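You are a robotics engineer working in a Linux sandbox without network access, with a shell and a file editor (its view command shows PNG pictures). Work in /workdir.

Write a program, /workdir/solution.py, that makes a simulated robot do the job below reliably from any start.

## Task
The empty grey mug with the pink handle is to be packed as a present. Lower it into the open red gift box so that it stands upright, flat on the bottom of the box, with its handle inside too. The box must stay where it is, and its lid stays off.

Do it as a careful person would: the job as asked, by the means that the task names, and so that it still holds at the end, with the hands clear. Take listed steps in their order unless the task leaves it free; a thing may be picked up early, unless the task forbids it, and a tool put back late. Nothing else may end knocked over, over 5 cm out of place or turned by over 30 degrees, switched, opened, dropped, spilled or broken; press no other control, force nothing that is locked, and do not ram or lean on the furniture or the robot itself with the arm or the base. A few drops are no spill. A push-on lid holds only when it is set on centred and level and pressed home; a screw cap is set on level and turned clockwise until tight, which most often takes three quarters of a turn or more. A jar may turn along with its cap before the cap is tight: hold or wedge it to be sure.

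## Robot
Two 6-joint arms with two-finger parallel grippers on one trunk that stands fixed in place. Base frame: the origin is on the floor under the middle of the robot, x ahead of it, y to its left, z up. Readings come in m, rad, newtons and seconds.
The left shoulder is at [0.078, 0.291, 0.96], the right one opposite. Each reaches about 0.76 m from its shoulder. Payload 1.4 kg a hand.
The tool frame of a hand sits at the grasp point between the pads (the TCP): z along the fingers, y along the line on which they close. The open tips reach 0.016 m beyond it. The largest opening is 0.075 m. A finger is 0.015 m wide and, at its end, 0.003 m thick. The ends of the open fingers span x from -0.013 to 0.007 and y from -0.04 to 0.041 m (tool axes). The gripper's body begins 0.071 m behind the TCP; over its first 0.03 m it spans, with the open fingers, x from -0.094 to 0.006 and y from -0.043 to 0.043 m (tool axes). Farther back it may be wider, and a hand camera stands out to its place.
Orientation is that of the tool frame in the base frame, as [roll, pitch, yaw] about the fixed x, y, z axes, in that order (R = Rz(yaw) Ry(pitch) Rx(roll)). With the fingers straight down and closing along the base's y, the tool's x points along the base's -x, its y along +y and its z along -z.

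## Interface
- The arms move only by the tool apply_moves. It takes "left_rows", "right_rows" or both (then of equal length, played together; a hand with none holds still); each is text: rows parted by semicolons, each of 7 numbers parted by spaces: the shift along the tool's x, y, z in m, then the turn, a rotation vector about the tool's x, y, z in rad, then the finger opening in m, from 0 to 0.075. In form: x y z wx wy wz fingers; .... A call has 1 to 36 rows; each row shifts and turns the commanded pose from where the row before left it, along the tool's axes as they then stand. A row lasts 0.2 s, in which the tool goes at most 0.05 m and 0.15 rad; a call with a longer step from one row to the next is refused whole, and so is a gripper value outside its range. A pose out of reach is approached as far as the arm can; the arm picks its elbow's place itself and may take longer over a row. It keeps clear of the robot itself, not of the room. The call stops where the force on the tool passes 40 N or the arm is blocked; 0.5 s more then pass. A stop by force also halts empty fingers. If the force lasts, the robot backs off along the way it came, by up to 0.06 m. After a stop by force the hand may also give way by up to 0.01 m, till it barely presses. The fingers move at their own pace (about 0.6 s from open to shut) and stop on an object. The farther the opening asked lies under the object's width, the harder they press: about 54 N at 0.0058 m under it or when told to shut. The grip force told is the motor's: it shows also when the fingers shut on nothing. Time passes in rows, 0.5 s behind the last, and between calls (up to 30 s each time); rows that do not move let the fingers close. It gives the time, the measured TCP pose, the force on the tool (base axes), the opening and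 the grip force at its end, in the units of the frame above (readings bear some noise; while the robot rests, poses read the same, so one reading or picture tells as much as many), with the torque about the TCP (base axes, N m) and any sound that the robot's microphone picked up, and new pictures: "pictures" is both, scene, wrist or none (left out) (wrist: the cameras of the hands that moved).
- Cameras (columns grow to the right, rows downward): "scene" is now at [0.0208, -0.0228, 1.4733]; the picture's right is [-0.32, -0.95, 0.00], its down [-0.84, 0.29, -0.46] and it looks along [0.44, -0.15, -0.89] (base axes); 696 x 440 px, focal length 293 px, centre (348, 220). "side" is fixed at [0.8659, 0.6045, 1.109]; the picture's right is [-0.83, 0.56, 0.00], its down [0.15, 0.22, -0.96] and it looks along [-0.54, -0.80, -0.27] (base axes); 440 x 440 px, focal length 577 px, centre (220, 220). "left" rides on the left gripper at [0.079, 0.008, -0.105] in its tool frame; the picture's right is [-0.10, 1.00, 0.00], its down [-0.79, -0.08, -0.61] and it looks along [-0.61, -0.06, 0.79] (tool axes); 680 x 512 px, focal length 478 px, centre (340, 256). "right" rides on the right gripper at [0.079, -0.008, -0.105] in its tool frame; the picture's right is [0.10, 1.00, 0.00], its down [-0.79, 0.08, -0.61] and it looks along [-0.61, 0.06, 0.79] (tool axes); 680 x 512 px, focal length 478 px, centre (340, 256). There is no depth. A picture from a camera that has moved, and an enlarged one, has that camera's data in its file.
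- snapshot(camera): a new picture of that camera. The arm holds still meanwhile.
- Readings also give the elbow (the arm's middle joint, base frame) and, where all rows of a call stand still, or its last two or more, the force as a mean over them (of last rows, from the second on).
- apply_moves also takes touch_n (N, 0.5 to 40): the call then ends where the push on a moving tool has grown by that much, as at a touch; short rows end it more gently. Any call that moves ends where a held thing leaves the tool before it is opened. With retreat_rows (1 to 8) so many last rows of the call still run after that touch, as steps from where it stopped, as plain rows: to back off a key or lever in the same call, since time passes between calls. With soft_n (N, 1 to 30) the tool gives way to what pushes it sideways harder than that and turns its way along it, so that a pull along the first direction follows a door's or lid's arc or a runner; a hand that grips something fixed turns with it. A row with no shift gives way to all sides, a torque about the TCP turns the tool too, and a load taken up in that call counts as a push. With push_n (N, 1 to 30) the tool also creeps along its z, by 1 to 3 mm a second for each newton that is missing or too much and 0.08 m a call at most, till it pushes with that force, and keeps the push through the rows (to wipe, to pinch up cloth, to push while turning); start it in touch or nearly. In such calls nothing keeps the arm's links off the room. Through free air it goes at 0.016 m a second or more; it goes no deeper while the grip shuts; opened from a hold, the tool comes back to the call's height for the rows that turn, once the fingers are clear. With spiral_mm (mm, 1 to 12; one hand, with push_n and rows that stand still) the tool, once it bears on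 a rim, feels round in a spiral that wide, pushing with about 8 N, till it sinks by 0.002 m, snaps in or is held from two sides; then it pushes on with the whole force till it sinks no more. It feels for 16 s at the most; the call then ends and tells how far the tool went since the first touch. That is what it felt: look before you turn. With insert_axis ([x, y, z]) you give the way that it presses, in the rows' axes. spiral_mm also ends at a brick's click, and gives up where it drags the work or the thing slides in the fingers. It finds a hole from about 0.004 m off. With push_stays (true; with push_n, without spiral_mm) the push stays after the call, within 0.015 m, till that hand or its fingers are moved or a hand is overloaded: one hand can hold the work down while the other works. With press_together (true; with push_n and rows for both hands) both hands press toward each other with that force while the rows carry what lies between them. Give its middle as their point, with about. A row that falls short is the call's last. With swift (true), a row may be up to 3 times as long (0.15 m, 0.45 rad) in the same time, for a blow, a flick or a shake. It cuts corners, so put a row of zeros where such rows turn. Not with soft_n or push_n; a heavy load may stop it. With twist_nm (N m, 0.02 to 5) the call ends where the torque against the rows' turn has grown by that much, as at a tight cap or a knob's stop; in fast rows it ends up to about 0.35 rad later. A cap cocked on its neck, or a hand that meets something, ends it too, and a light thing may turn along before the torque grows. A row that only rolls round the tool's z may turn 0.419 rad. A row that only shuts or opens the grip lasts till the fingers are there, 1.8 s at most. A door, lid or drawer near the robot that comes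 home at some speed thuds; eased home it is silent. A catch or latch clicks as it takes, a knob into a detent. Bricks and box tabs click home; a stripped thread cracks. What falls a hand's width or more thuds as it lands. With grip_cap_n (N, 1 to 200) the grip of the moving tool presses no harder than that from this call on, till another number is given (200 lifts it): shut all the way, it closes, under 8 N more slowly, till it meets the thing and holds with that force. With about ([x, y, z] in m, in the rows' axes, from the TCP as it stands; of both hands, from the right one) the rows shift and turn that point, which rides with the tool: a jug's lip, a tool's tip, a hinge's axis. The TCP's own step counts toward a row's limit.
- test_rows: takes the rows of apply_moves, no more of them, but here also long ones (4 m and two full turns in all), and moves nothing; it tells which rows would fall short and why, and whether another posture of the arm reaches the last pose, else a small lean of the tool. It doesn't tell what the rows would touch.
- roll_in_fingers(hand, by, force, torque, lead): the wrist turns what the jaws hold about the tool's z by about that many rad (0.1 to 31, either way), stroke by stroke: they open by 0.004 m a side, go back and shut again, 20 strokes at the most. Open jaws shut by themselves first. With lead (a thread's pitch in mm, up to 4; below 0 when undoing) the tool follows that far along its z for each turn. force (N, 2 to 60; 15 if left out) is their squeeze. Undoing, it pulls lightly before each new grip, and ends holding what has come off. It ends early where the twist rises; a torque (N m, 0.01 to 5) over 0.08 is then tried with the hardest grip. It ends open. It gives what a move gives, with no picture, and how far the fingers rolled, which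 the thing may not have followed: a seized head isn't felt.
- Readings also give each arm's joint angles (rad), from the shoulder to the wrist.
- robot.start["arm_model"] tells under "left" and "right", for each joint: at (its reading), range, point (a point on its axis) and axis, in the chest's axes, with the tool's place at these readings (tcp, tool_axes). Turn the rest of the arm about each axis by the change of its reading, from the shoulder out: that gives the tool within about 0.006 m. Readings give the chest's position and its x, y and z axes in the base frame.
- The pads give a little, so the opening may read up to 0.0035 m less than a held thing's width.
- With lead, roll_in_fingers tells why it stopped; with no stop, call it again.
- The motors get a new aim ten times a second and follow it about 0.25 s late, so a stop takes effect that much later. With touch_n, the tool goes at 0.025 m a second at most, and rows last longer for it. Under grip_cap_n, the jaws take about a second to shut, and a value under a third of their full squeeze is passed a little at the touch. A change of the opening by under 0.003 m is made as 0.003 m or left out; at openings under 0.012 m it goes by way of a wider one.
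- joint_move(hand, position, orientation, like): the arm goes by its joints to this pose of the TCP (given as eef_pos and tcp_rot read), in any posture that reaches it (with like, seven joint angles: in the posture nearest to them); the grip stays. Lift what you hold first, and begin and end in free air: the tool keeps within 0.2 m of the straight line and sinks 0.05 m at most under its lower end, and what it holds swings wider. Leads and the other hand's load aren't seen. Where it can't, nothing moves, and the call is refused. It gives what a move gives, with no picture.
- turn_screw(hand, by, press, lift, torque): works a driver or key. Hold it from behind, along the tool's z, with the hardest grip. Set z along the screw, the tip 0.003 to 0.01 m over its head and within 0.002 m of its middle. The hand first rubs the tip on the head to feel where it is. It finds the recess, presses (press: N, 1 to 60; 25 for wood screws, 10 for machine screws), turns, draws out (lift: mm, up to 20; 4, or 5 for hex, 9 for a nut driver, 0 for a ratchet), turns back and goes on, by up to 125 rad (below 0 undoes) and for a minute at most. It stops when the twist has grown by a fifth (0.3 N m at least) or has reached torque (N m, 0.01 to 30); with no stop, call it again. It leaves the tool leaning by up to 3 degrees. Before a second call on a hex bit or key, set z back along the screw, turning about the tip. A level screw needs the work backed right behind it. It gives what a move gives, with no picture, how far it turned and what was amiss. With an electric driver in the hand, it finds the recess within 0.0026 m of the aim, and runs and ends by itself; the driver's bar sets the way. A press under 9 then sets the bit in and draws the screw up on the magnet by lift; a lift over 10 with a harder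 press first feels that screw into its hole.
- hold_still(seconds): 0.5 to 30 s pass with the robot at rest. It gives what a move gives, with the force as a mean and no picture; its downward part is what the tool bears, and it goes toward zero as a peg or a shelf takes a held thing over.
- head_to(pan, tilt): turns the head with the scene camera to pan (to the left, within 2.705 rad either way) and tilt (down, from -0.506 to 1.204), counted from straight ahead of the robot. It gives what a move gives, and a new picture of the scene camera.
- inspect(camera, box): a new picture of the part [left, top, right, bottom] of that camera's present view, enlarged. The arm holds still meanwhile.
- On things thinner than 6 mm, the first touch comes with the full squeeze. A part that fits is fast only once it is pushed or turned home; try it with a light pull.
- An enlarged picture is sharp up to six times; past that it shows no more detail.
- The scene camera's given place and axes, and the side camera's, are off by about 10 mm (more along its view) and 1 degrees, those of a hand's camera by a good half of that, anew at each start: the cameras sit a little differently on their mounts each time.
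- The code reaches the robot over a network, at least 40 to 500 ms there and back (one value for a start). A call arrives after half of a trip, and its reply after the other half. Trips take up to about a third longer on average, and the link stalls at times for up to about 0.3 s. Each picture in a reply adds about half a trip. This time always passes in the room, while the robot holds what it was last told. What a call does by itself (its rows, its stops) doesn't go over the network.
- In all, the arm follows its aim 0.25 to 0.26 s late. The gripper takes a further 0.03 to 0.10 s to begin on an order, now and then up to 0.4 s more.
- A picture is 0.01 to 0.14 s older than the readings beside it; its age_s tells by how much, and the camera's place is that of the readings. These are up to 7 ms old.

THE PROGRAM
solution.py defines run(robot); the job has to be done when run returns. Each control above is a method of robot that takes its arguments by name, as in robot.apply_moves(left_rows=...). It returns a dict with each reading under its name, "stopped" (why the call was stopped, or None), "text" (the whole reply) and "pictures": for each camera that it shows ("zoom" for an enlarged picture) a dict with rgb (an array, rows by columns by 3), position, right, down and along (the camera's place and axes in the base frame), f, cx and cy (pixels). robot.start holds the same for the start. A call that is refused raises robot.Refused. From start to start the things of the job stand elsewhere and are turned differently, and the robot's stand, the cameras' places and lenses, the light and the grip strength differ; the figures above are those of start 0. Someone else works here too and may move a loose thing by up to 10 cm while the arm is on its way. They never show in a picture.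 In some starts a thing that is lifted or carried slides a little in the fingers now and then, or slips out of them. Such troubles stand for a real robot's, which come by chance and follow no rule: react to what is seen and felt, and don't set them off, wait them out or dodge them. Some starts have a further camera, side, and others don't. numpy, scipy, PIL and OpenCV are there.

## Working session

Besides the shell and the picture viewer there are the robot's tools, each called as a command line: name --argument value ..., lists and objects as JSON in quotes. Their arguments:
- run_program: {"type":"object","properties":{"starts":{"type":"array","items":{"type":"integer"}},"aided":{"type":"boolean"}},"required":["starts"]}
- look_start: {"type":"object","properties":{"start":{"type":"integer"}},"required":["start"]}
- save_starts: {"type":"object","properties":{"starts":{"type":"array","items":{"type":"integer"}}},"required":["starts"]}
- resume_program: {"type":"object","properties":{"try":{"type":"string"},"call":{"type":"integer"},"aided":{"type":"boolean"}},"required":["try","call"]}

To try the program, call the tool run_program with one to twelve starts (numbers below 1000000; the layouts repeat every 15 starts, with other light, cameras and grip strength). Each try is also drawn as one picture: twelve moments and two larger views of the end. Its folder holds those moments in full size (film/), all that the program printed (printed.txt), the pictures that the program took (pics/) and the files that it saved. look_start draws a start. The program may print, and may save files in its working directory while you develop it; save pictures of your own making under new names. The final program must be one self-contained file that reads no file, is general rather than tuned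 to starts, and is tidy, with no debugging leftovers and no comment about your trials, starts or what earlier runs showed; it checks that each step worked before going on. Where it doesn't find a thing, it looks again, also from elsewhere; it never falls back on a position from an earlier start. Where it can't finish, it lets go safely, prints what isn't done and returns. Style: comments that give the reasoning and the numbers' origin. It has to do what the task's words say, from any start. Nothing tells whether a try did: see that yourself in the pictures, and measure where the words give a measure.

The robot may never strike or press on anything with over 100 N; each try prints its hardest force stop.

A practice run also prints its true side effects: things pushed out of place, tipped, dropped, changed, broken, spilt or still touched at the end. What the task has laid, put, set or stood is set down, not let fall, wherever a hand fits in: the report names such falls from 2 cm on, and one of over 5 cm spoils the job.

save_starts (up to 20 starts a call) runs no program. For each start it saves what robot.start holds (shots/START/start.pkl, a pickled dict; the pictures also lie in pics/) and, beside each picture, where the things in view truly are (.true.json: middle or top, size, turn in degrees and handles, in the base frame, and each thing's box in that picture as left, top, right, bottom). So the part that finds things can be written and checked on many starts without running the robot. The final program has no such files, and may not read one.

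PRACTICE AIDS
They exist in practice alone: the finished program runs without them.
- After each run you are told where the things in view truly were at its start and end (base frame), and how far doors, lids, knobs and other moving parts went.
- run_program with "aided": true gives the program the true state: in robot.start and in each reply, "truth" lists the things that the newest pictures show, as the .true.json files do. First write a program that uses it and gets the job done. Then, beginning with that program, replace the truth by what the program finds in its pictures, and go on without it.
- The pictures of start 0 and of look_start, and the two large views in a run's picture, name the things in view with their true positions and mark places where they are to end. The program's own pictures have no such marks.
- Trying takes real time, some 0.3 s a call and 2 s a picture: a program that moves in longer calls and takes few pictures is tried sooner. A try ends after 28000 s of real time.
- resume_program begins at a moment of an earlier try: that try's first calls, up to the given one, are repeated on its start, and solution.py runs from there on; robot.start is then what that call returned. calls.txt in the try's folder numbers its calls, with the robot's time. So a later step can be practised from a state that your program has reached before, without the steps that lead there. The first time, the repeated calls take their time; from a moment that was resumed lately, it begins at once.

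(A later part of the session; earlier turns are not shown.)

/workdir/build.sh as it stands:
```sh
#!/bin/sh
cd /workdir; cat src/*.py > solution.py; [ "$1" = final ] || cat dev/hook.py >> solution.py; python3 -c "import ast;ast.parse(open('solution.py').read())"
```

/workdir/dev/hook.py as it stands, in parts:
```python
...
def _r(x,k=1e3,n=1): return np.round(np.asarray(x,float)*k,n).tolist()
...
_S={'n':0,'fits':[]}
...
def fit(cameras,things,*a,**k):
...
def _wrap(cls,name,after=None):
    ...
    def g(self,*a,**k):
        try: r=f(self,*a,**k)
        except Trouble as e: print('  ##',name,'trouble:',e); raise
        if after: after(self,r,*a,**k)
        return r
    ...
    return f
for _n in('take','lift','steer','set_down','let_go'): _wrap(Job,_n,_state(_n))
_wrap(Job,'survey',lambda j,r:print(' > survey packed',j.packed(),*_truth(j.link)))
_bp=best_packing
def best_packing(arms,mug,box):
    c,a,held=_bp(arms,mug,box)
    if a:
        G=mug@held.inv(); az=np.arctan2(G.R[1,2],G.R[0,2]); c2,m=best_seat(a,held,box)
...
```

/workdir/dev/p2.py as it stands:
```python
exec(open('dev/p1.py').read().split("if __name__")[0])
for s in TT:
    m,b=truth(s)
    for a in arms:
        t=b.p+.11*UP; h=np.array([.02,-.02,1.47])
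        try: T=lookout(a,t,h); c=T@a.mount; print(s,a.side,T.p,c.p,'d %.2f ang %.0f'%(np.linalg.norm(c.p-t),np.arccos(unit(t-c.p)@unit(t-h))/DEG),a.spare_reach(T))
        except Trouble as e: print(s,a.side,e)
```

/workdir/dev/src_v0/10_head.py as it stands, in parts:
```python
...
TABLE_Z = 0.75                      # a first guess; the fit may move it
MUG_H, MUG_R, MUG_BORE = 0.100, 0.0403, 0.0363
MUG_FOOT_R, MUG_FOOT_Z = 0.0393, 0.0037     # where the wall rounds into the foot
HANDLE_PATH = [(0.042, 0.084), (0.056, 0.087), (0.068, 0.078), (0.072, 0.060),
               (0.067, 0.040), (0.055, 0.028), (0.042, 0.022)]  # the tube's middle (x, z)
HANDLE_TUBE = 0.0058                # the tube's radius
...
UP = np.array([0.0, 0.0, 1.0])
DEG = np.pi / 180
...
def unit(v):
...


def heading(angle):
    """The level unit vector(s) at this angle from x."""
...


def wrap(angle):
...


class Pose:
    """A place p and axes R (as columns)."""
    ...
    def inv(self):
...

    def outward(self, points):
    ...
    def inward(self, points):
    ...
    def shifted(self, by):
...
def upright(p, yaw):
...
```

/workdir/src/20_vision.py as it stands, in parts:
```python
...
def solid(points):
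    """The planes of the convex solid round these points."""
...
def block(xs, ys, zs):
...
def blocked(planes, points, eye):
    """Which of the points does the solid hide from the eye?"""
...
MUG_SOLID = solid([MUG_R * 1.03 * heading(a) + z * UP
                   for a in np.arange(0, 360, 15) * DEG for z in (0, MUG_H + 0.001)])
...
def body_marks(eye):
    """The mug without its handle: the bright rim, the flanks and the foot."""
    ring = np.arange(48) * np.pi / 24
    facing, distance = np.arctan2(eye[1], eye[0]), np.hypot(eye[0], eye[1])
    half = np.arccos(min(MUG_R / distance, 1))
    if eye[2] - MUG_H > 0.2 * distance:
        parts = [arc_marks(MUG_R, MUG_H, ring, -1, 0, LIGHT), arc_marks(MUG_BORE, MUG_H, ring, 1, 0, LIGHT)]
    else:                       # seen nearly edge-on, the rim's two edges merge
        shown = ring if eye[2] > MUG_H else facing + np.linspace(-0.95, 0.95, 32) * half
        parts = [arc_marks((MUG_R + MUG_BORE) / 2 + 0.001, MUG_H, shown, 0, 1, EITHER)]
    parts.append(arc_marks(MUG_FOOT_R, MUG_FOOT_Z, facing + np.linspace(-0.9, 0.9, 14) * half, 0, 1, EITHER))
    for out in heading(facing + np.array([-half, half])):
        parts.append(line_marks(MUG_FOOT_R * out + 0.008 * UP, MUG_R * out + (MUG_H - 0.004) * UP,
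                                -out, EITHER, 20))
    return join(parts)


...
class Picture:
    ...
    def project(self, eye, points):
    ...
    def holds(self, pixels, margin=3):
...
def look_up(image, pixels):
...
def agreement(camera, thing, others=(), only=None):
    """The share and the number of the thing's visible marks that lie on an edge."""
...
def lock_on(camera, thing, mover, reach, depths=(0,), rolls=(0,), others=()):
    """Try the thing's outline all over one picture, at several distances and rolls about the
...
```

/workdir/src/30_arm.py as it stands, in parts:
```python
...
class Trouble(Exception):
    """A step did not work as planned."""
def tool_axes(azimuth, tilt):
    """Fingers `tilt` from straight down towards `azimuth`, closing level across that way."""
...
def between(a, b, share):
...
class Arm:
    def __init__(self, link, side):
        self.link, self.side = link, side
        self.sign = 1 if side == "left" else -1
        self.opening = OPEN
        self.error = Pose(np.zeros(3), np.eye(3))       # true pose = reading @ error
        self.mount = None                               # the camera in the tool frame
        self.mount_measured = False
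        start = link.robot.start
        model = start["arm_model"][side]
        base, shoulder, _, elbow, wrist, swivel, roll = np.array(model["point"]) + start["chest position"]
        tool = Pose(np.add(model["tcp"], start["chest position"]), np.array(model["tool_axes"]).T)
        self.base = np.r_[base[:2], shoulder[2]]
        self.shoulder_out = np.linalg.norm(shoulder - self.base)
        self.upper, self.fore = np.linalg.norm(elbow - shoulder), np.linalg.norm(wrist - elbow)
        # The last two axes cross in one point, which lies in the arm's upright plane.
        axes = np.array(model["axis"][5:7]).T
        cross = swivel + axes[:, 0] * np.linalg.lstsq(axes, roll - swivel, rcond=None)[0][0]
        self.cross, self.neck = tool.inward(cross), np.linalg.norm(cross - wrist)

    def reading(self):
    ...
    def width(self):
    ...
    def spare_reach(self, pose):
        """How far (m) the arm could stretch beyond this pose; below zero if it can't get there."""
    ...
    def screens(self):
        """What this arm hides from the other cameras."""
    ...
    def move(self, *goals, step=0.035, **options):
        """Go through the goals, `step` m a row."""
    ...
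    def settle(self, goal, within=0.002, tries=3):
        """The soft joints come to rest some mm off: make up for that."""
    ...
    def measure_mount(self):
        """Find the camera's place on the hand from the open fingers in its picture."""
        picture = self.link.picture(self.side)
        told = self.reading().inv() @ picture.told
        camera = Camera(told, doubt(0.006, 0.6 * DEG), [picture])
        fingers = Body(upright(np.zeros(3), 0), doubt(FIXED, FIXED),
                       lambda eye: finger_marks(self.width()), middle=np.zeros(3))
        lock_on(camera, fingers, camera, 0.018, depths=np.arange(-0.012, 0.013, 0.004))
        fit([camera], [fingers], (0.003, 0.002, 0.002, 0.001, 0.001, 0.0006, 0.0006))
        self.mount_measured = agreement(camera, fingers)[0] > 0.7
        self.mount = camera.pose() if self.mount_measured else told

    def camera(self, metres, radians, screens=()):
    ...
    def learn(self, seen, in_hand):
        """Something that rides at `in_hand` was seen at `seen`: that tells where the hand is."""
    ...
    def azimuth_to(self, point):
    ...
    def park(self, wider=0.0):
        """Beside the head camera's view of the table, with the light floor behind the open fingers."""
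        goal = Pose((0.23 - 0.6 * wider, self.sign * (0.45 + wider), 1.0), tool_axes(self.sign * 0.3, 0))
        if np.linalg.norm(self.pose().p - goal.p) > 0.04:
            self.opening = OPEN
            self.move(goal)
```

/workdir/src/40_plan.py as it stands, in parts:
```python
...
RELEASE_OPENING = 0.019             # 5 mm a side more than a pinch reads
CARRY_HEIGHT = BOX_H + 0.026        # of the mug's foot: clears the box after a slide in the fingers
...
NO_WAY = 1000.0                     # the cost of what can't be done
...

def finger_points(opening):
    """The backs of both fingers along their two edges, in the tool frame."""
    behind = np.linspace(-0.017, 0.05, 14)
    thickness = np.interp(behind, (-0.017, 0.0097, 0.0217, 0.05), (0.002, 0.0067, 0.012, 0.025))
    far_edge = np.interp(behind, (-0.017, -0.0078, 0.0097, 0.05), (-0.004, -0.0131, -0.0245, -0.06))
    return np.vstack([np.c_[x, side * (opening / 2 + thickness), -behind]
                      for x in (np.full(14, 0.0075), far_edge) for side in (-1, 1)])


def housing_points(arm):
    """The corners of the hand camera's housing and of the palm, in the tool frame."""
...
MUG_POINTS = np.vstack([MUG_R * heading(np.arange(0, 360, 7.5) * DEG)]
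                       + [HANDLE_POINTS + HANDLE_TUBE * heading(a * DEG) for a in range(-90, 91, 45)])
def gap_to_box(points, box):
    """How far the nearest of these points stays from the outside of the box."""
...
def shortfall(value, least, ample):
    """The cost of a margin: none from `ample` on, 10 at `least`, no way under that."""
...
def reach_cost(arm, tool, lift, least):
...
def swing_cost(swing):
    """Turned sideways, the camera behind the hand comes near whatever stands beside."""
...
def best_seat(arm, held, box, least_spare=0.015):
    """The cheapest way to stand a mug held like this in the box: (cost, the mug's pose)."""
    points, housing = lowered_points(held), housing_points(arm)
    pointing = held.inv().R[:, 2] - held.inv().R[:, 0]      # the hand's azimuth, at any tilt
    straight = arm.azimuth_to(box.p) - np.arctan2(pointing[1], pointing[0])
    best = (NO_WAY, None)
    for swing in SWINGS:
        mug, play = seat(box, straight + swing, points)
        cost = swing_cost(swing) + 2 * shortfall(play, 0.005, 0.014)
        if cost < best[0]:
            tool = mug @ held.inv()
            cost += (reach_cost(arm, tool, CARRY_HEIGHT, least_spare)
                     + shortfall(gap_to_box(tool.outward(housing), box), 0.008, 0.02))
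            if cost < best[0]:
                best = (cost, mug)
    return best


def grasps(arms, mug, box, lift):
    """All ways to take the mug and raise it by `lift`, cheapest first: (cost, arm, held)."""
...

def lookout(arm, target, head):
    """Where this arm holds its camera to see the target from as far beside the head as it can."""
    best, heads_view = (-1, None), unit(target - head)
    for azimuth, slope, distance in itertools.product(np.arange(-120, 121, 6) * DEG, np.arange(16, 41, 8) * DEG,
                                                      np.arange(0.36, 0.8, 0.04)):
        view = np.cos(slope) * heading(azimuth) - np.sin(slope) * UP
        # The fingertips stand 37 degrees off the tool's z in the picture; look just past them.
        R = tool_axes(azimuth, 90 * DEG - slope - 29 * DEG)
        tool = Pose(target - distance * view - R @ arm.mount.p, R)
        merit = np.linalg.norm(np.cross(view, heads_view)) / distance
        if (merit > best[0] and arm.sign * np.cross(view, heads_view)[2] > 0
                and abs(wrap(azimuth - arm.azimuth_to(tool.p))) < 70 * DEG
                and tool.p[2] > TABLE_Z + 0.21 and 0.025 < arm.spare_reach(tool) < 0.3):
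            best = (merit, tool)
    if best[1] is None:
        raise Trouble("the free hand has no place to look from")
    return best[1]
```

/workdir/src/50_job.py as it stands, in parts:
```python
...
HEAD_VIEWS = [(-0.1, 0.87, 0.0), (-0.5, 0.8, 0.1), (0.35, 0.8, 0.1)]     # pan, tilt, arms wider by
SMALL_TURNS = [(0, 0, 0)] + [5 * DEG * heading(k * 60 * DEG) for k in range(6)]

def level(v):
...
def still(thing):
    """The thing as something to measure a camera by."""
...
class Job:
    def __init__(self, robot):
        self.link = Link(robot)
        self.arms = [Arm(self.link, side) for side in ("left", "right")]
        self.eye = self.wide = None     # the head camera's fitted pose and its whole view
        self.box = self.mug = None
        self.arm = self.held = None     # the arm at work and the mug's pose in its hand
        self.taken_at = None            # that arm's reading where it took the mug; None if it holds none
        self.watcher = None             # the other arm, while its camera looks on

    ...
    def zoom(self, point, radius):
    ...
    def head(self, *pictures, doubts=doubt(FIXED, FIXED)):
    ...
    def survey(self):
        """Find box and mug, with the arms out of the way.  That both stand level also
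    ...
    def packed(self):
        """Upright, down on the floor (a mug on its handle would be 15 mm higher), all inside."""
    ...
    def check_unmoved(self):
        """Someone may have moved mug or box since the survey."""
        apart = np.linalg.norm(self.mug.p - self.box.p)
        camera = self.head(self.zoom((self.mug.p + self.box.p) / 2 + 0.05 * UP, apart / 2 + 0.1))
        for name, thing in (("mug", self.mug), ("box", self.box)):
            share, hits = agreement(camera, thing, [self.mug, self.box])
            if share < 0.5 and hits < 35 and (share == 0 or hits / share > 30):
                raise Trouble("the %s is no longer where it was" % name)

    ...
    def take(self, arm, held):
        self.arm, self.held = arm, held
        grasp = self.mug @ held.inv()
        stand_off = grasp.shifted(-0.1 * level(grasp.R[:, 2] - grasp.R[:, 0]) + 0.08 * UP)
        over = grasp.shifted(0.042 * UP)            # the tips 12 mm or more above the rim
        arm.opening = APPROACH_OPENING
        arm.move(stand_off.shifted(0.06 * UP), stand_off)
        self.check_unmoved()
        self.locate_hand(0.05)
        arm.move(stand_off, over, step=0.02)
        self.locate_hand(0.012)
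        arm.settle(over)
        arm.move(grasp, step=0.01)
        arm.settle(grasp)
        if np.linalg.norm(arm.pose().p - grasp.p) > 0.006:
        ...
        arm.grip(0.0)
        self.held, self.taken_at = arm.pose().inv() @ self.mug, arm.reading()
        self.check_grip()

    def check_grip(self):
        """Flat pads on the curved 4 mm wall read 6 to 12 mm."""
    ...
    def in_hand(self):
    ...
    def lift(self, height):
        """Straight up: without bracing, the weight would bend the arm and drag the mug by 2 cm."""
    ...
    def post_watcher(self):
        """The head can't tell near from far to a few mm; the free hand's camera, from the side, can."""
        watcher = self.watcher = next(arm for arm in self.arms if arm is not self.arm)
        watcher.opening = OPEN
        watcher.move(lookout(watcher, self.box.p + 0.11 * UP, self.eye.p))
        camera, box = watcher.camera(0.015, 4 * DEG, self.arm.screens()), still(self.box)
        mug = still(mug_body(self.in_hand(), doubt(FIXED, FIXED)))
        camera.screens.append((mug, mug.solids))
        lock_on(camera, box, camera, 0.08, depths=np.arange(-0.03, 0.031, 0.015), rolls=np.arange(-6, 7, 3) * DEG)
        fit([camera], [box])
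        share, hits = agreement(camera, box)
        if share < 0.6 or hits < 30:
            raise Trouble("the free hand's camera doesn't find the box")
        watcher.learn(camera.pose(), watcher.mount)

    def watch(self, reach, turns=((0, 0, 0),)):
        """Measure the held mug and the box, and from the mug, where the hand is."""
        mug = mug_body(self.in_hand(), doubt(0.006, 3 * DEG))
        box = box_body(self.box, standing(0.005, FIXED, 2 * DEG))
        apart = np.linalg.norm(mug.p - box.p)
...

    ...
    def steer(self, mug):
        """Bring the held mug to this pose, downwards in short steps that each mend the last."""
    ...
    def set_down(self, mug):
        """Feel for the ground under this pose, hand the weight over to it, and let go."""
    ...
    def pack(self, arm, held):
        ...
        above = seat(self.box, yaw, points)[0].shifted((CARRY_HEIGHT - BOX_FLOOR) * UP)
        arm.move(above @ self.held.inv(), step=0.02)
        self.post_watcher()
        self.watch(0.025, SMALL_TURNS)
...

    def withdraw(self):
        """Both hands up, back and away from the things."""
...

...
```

View /tmp/a.png

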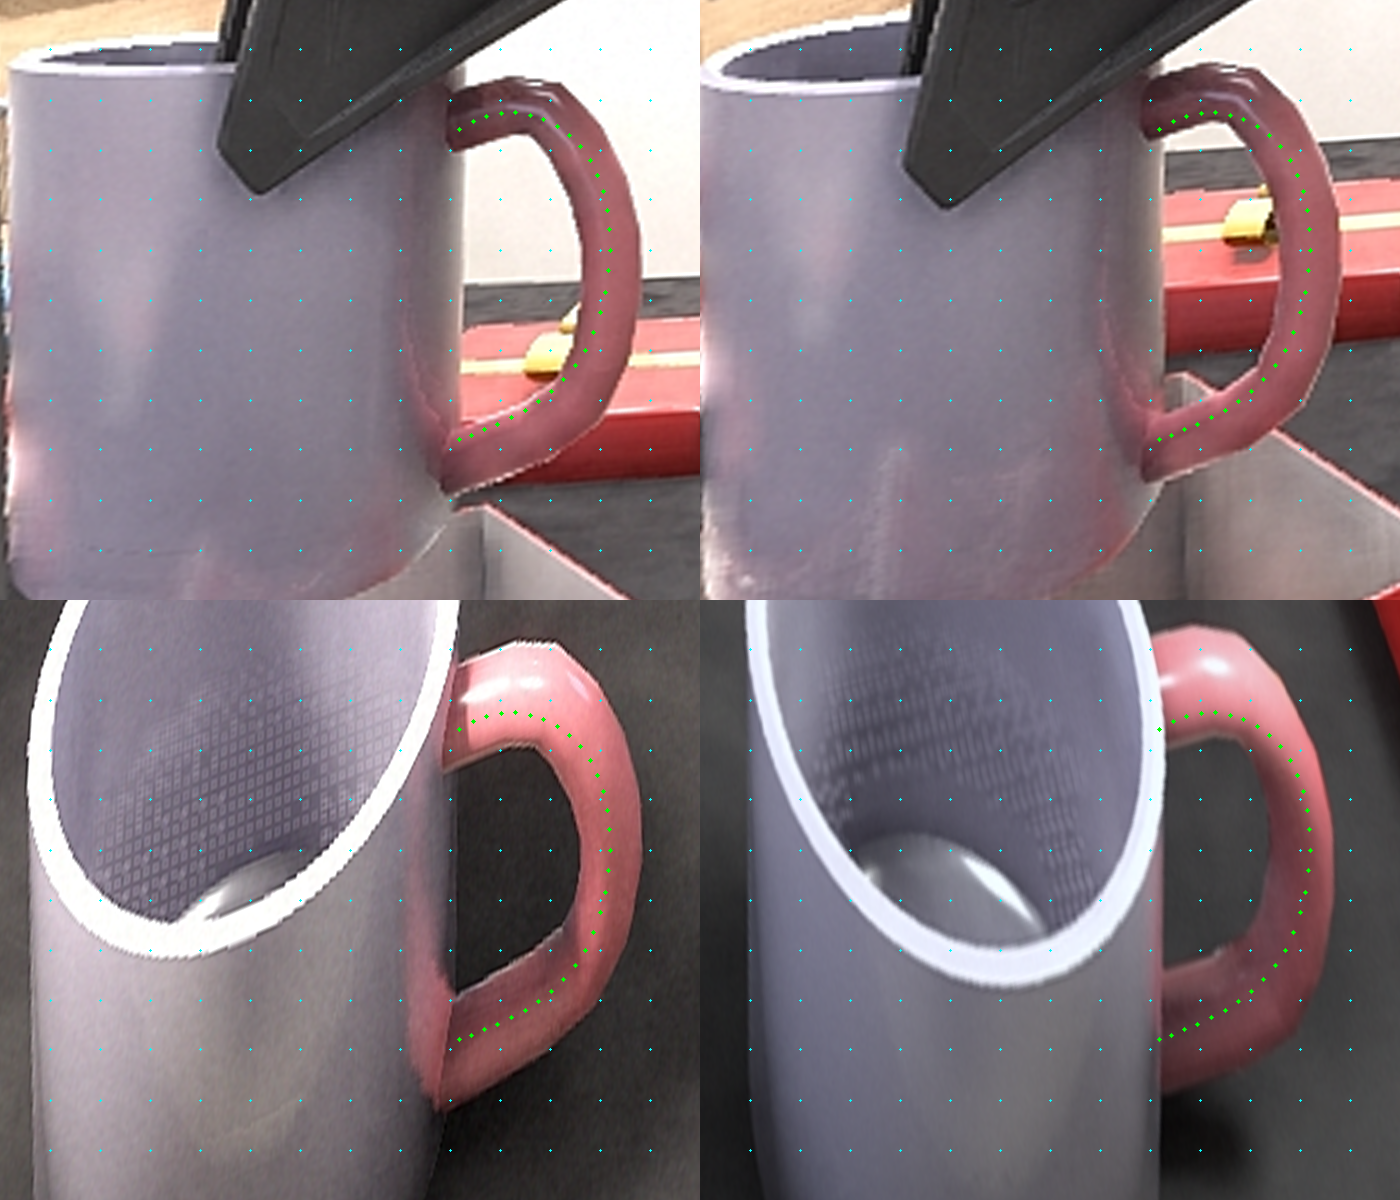

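```bash
cd /workdir && python3 - <<'EOF'
def sub(p,a,b):
    s=open(p).read(); assert s.count(a)==1,(p,a,s.count(a)); open(p,'w').write(s.replace(a,b))
sub('src/10_head.py','''[(0.042, 0.084), (0.056, 0.087), (0.068, 0.078), (0.072, 0.060),
               (0.067, 0.040), (0.055, 0.028), (0.042, 0.022)]''','''[(0.042, 0.0872), (0.056, 0.0905), (0.067, 0.080), (0.072, 0.058),
               (0.0675, 0.034), (0.056, 0.024), (0.042, 0.019)]''')
sub('src/20_vision.py','eye[2] - MUG_H > 0.2 * distance','eye[2] - MUG_H > 0.1 * distance')
sub('src/30_arm.py','tool_axes(self.sign * 0.3, 0)','tool_axes(self.sign * 1.2, 0)')
sub('src/30_arm.py','''        self.mount_measured = agreement(camera, fingers)[0] > 0.7
        self.mount = camera.pose() if self.mount_measured else told
''','''        self.mount = camera.pose() if agreement(camera, fingers)[0] > 0.5 else told
''')
sub('src/30_arm.py','''        self.mount_measured = False
''','')
s=open('src/20_vision.py').read().rstrip('\n')+'''


class TableMap:
    """How far each place on the table round the mug is from any edge in a picture of it:
    from other things, and from the table's own edge."""
    CELL, SPAN = 0.003, 0.27

    def __init__(self, camera, mug):
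        picture, steps = camera.pictures[0], np.arange(-self.SPAN, self.SPAN, self.CELL)
        self.corner = mug.p[:2] - self.SPAN
        places = mug.p + np.stack([*np.meshgrid(steps, steps), np.zeros((len(steps),) * 2)], -1)
        shade = np.log(cv2.GaussianBlur(picture.rgb.astype(np.float32), (0, 0), 1.5) + 12)
        slope = np.hypot(*np.gradient(shade, axis=(0, 1))).max(2)
        pixels = picture.project(camera, places)
        # The top's cloudy pattern and soft shadows change by less than 4 % a pixel.
        edge = (look_up(cv2.dilate(slope, np.ones((3, 3))), pixels) > 0.05) | ~picture.holds(pixels)
        halo = solid(np.vstack([MUG_POINTS[:, :2] @ np.eye(2, 3) * 1.25 + z * UP for z in (-0.01, MUG_H + 0.01)]))
        edge &= ~blocked(halo, mug.inward(places.reshape(-1, 3)), mug.inward(camera.p)).reshape(edge.shape)
        self.room = cv2.distanceTransform(np.pad(~edge, 1).astype(np.uint8), cv2.DIST_L2, 5)[1:-1, 1:-1] * self.CELL

    def room_at(self, places):
        return look_up(self.room, (places[..., :2] - self.corner) / self.CELL)


'''
open('src/20_vision.py','w').write(s)
sub('src/40_plan.py','''def lookout(arm, target, head):''','''def staging_places(arms, mug, box, table):
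    """Free places for the mug, the best first: within easy reach of the arm nearest the box."""
    packer = min(arms, key=lambda arm: np.linalg.norm(arm.base - box.p))
    steps = np.arange(-0.18, 0.181, 0.015)
    places = mug.p + block(steps, steps, (0,))
    ways = mug.p + np.linspace(0, 1, 25)[:, None, None] * (places - mug.p)
    # The handle sweeps 78 mm round the place; on the way, the foot's 40 mm must be clear.
    free = ((table.room_at(places) > 0.075) & (np.linalg.norm(places - box.p, axis=1) > 0.18)
            & (table.room_at(ways).min(0) > min(0.045, 0.8 * table.room_at(mug.p))))
    far = np.linalg.norm((places - packer.base)[:, :2], axis=1)
    cost = np.maximum(far, 0.56) + 0.15 * np.linalg.norm(places - mug.p, axis=1)
    return places[free][np.argsort(cost[free])]


def best_staging(arms, mug, box, table):
    """The cheapest way to stand the mug somewhere else and pack it from there:
    (cost of both, arm, held, the mug's new pose)."""
    best, tried = (NO_WAY, None, None, None), []
    takes = grasps(arms, mug, box, STAGING_HEIGHT)
    for place in staging_places(arms, mug, box, table):
        if len(tried) == 4 or any(np.linalg.norm(place - other) < 0.04 for other in tried):
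            continue
        tried.append(place)
        for swing in (0, -20 * DEG, 20 * DEG):
            moves = []
            for cost, arm, held in takes[:40]:
                staged = upright(place, arm.azimuth_to(place) + swing - hand_azimuth(held.inv()))
                moves.append((cost + swing_cost(swing) + reach_cost(arm, staged @ held.inv(), STAGING_HEIGHT, 0.015)
                              + passing_cost(arm, held, mug, staged, box), arm, held, staged))
            cost, arm, held, staged = min(moves, key=lambda move: move[0], default=best)
            if 0.5 * cost < best[0] and cost < NO_WAY:      # half: a low carry asks less of the grip
                cost = 0.5 * cost + best_packing(arms, staged, box)[0]
                if cost < best[0]:
                    best = (cost, arm, held, staged)
    return best


def passing_cost(arm, held, start, end, box):
    """For how near mug and hand come to the box on a low way between these poses of the mug."""
    points = np.vstack([MUG_POINTS, held.inward(np.vstack([finger_points(RELEASE_OPENING), housing_points(arm)]))])
    gap = min(gap_to_box(between(start, end, share).outward(points), box) for share in (0.25, 0.5, 0.75, 1))
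    return shortfall(gap, 0.012, 0.03)


def lookout(arm, target, head):''')
sub('src/40_plan.py','''    pointing = held.inv().R[:, 2] - held.inv().R[:, 0]      # the hand's azimuth, at any tilt
    straight = arm.azimuth_to(box.p) - np.arctan2(pointing[1], pointing[0])
''','''    straight = arm.azimuth_to(box.p) - hand_azimuth(held.inv())
''')
sub('src/40_plan.py','''def finger_points(opening):''','''def hand_azimuth(tool):
    pointing = tool.R[:, 2] - tool.R[:, 0]          # at any tilt, one of the two points ahead
    return np.arctan2(pointing[1], pointing[0])


def finger_points(opening):''')
sub('src/40_plan.py','''TILTS = ''','''STAGING_HEIGHT = 0.025              # of the foot, while the mug is only moved across the table
TILTS = ''')
sub('src/40_plan.py','''        tool = Pose(target - distance * view - R @ arm.mount.p, R)
''','''        tool = Pose(target - distance * view - R @ (arm.mount.p * (1, distance / 0.13, 1)) * 0, R)
''')
s=open('src/40_plan.py').read()
i=s.index('def lookout(')
s=s[:i]+'''def lookout(arm, target, head):
    """Where this arm holds its camera to see the target from as far beside the head as it can,
    or None."""
    best, heads_view = (0, None), unit(target - head)
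    # Look through the middle of the open fingers, 15 mm past their tips.
    gap = unit(np.array([0.0, 0.0, 0.032]) - arm.mount.p)
    ahead = tool_axes(0, 0) @ gap
    for azimuth, slope, distance in itertools.product(np.arange(-120, 121, 6) * DEG, np.arange(16, 41, 8) * DEG,
                                                      np.arange(0.4, 0.8, 0.04)):
        R = tool_axes(azimuth, 90 * DEG - slope - np.arctan2(ahead[0], -ahead[2]))
        view = R @ gap
        tool = Pose(target - distance * view - R @ arm.mount.p, R)
        merit = np.linalg.norm(np.cross(view, heads_view)) / distance
        if (merit > best[0] and arm.sign * np.cross(view, heads_view)[2] > 0
                and abs(wrap(azimuth - arm.azimuth_to(tool.p))) < 70 * DEG
                and tool.p[2] > TABLE_Z + 0.21 and 0.025 < arm.spare_reach(tool) < 0.3):
            best = (merit, tool)
    return best[1]


'''
open('src/40_plan.py','w').write(s)

p='src/50_job.py'
sub(p,'''        self.taken_at = None            # that arm's reading where it took the mug; None if it holds none
''','''        self.holding = False
''')
sub(p,'''        self.held, self.taken_at = arm.pose().inv() @ self.mug, arm.reading()
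''','''        self.held, self.holding = arm.pose().inv() @ self.mug, True
''')
sub(p,'''        self.taken_at = None
''','''        self.holding = False
''')
sub(p,'''            if share < 0.5 and hits < 35 and (share == 0 or hits / share > 30):''','''            if 0 < share < 0.4 and hits / share > 40:''')
sub(p,'''-0.1 * level(grasp.R[:, 2] - grasp.R[:, 0]) + 0.08 * UP''','''-0.1 * heading(hand_azimuth(grasp)) + 0.07 * UP''')
s=open(p).read()
a=s.index('        watcher = self.watcher = next('); b=s.index('    def watch(')
s=s[:a]+'''        watcher = next(arm for arm in self.arms if arm is not self.arm)
        post = lookout(watcher, self.box.p + 0.11 * UP, self.eye.p)
        if post is None:
            return
        self.watcher = watcher
        for reach in (0.08, 0.02):      # the first look shows how far off the hand points
            watcher.move(post)
            camera, box = watcher.camera(0.015, 4 * DEG, self.arm.screens()), still(self.box)
            camera.screens.append((self.in_hand(), [MUG_SOLID]))
            lock_on(camera, box, camera, reach, depths=np.arange(-0.03, 0.031, 0.015), rolls=np.arange(-6, 7, 3) * DEG)
            fit([camera], [box])
            share, hits = agreement(camera, box)
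            if share < 0.6 or hits < 30:
                raise Trouble("the free hand's camera doesn't find the box")
            watcher.learn(camera.pose(), watcher.mount)

'''+s[b:]
a=s.index('    def withdraw(')
s=s[:a]+'''    def stage(self, arm, held, staged):
        """Stand the mug where it can be packed from."""
        self.take(arm, held)
        self.lift(STAGING_HEIGHT)
        self.carry(staged.shifted(STAGING_HEIGHT * UP))
        self.set_down(staged)

    def carry(self, mug):
        goal = mug @ self.held.inv()
        self.arm.move(goal, step=0.018)
        self.arm.settle(goal, within=0.004, tries=2)
        self.check_grip()

    # --- all together ------------------------------------------------------
    def put_back(self):
        """Stand the mug where it was taken from."""
        here = self.in_hand()
        if np.linalg.norm((here.p - self.mug.p)[:2]) > 0.02:
            near_box = np.linalg.norm((here.p - self.box.p)[:2]) < 0.17
            height = TABLE_Z + (CARRY_HEIGHT if near_box else STAGING_HEIGHT)
            for pose in (here, self.mug):
                self.carry(pose.shifted((max(height, here.p[2]) - pose.p[2]) * UP))
        if self.in_hand().p[2] > self.mug.p[2] + 0.03:
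            self.steer(self.mug.shifted(0.02 * UP))
        self.set_down(self.mug)

    def withdraw(self):
        """Both hands empty, then up, back and away from the things."""
        if self.watcher:
            self.watcher.park()
            self.watcher = None
        if self.holding and self.arm.width() > 0.002:
            self.put_back()
        if self.arm:
            self.holding, self.arm.opening = False, max(self.arm.opening, RELEASE_OPENING)
            hand = self.arm.pose()
            clear = hand.shifted(max(TABLE_Z + MUG_H + 0.045 - hand.p[2], 0) * UP)
            self.arm.move(clear, step=0.01)
            self.arm.move(clear.shifted(-0.1 * level(hand.p - self.arm.base) + 0.06 * UP))
            self.arm.park()
            self.arm = None

    def advance(self):
        """Pack the mug or, if that would stretch the arm or cramp the hand, move it to a better place."""
        cost, arm, held = best_packing(self.arms, self.mug, self.box)
        if cost > COMFORTABLE:
            table = TableMap(self.head(self.zoom(self.mug.p, 0.27)), self.mug)
            staged_cost, *staging = best_staging(self.arms, self.mug, self.box, table)
            if staged_cost + 3 < cost and staged_cost < NO_WAY:
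                return self.stage(*staging)
        if cost >= NO_WAY:
            raise Trouble("neither arm can take the mug and reach the box with it")
        self.pack(arm, held)


def run(robot):
    job = Job(robot)
    for arm in job.arms:
        arm.park()
        arm.measure_mount()
    for _ in range(ROUNDS):
        try:
            job.withdraw()
            job.survey()
            if job.packed():
                print("The mug stands in the box.")
                return
            job.advance()
        except Trouble as trouble:
            print("Starting over: %s." % trouble)
    print("Not done.")
'''
s=s.replace('''        arm.move(above @ self.held.inv(), step=0.02)
''','''        self.carry(above)
''').replace('''SMALL_TURNS =''','''COMFORTABLE = 14.0                  # a plan up to this cost is carried out as it is
ROUNDS = 6
SMALL_TURNS =''')
open(p,'w').write(s)
sub('dev/hook.py',"for _n in('take','lift',","for _n in('take','lift','carry',")
sub('dev/hook.py','''_bp=best_packing
def best_packing(arms,mug,box):
    c,a,held=_bp(arms,mug,box)
    if a:''','''_bs=best_staging
def best_staging(arms,mug,box,table):
    r=_bs(arms,mug,box,table); im=cv2.cvtColor(np.clip(table.room*2500,0,255).astype(np.uint8),cv2.COLOR_GRAY2BGR); im[table.room==0]=(0,0,255)
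    for q in staging_places(arms,mug,box,table): cv2.circle(im,tuple(((q[:2]-table.corner)/table.CELL).astype(int)),0,(0,160,0),-1)
    if r[1]:
        cv2.circle(im,tuple(((r[3].p[:2]-table.corner)/table.CELL).astype(int)),13,(255,0,0),1); G=mug@r[2].inv()
        print(' > staging cost %.1f %s tilt %.0f to'%(r[0],r[1].side,np.arccos(-G.R[2,2])/DEG),_r(r[3].p),'%.0f'%(r[3].yaw/DEG))
    else: print(' > no staging')
    cv2.imwrite('table%03d.png'%_S['n'],cv2.resize(im.transpose(1,0,2)[::-1,::-1],None,fx=2.5,fy=2.5))
    return r
_bp=best_packing
def best_packing(arms,mug,box):
    import sys
    c,a,held=_bp(arms,mug,box)
    if a and sys._getframe(1).f_code.co_name!='best_staging':''')
EOF
./build.sh; sed -i 's/try: T=lookout(a,t,h); c=T@a.mount; print/try: T=lookout(a,t,h); assert T; c=T@a.mount; print/; s/except Trouble as e/except AssertionError as e/' dev/p2.py; python3 dev/p2.py | head -12
```

```text
0 left [0.4995 0.1433 0.9842] [0.4682 0.2653 1.0225] d 0.40 ang 58 0.05426420701964968
0 right [ 0.4751 -0.3113  0.9841] [ 0.4308 -0.4291  1.0225] d 0.40 ang 63 0.07144574202716286
1 left [0.5295 0.1223 0.9842] [0.4982 0.2443 1.0225] d 0.40 ang 57 0.026475962151201626
1 right [ 0.4822 -0.322   0.9841] [ 0.4259 -0.4346  1.0225] d 0.40 ang 61 0.07311909601646077
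2 left [0.5319 0.0786 0.9607] [0.4993 0.2045 0.9811] d 0.44 ang 56 0.05111360600210907
2 right [ 0.4775 -0.4044  0.9841] [ 0.4097 -0.5104  1.0225] d 0.40 ang 63 0.05854149871558012
3 left [ 0.479  -0.1021  0.9717] [0.4334 0.0197 0.9921] d 0.48 ang 39 0.028500898420943166
3 right [ 0.3974 -0.5406  0.9841] [ 0.2923 -0.6099  1.0225] d 0.40 ang 58 0.0755145920335823
4 left [0.5468 0.117  0.9607] [0.5012 0.2388 0.9811] d 0.44 ang 55 0.05490675335311762
4 right [ 0.5215 -0.3564  0.9841] [ 0.4537 -0.4624  1.0225] d 0.40 ang 59 0.04237495709651573
5 left [0.5659 0.1546 0.9607] [0.5333 0.2805 0.9811] d 0.44 ang 61 0.02810744835481027
5 right [ 0.5332 -0.341   0.9841] [ 0.4769 -0.4536  1.0225] d 0.40 ang 62 0.027358388453830706
```

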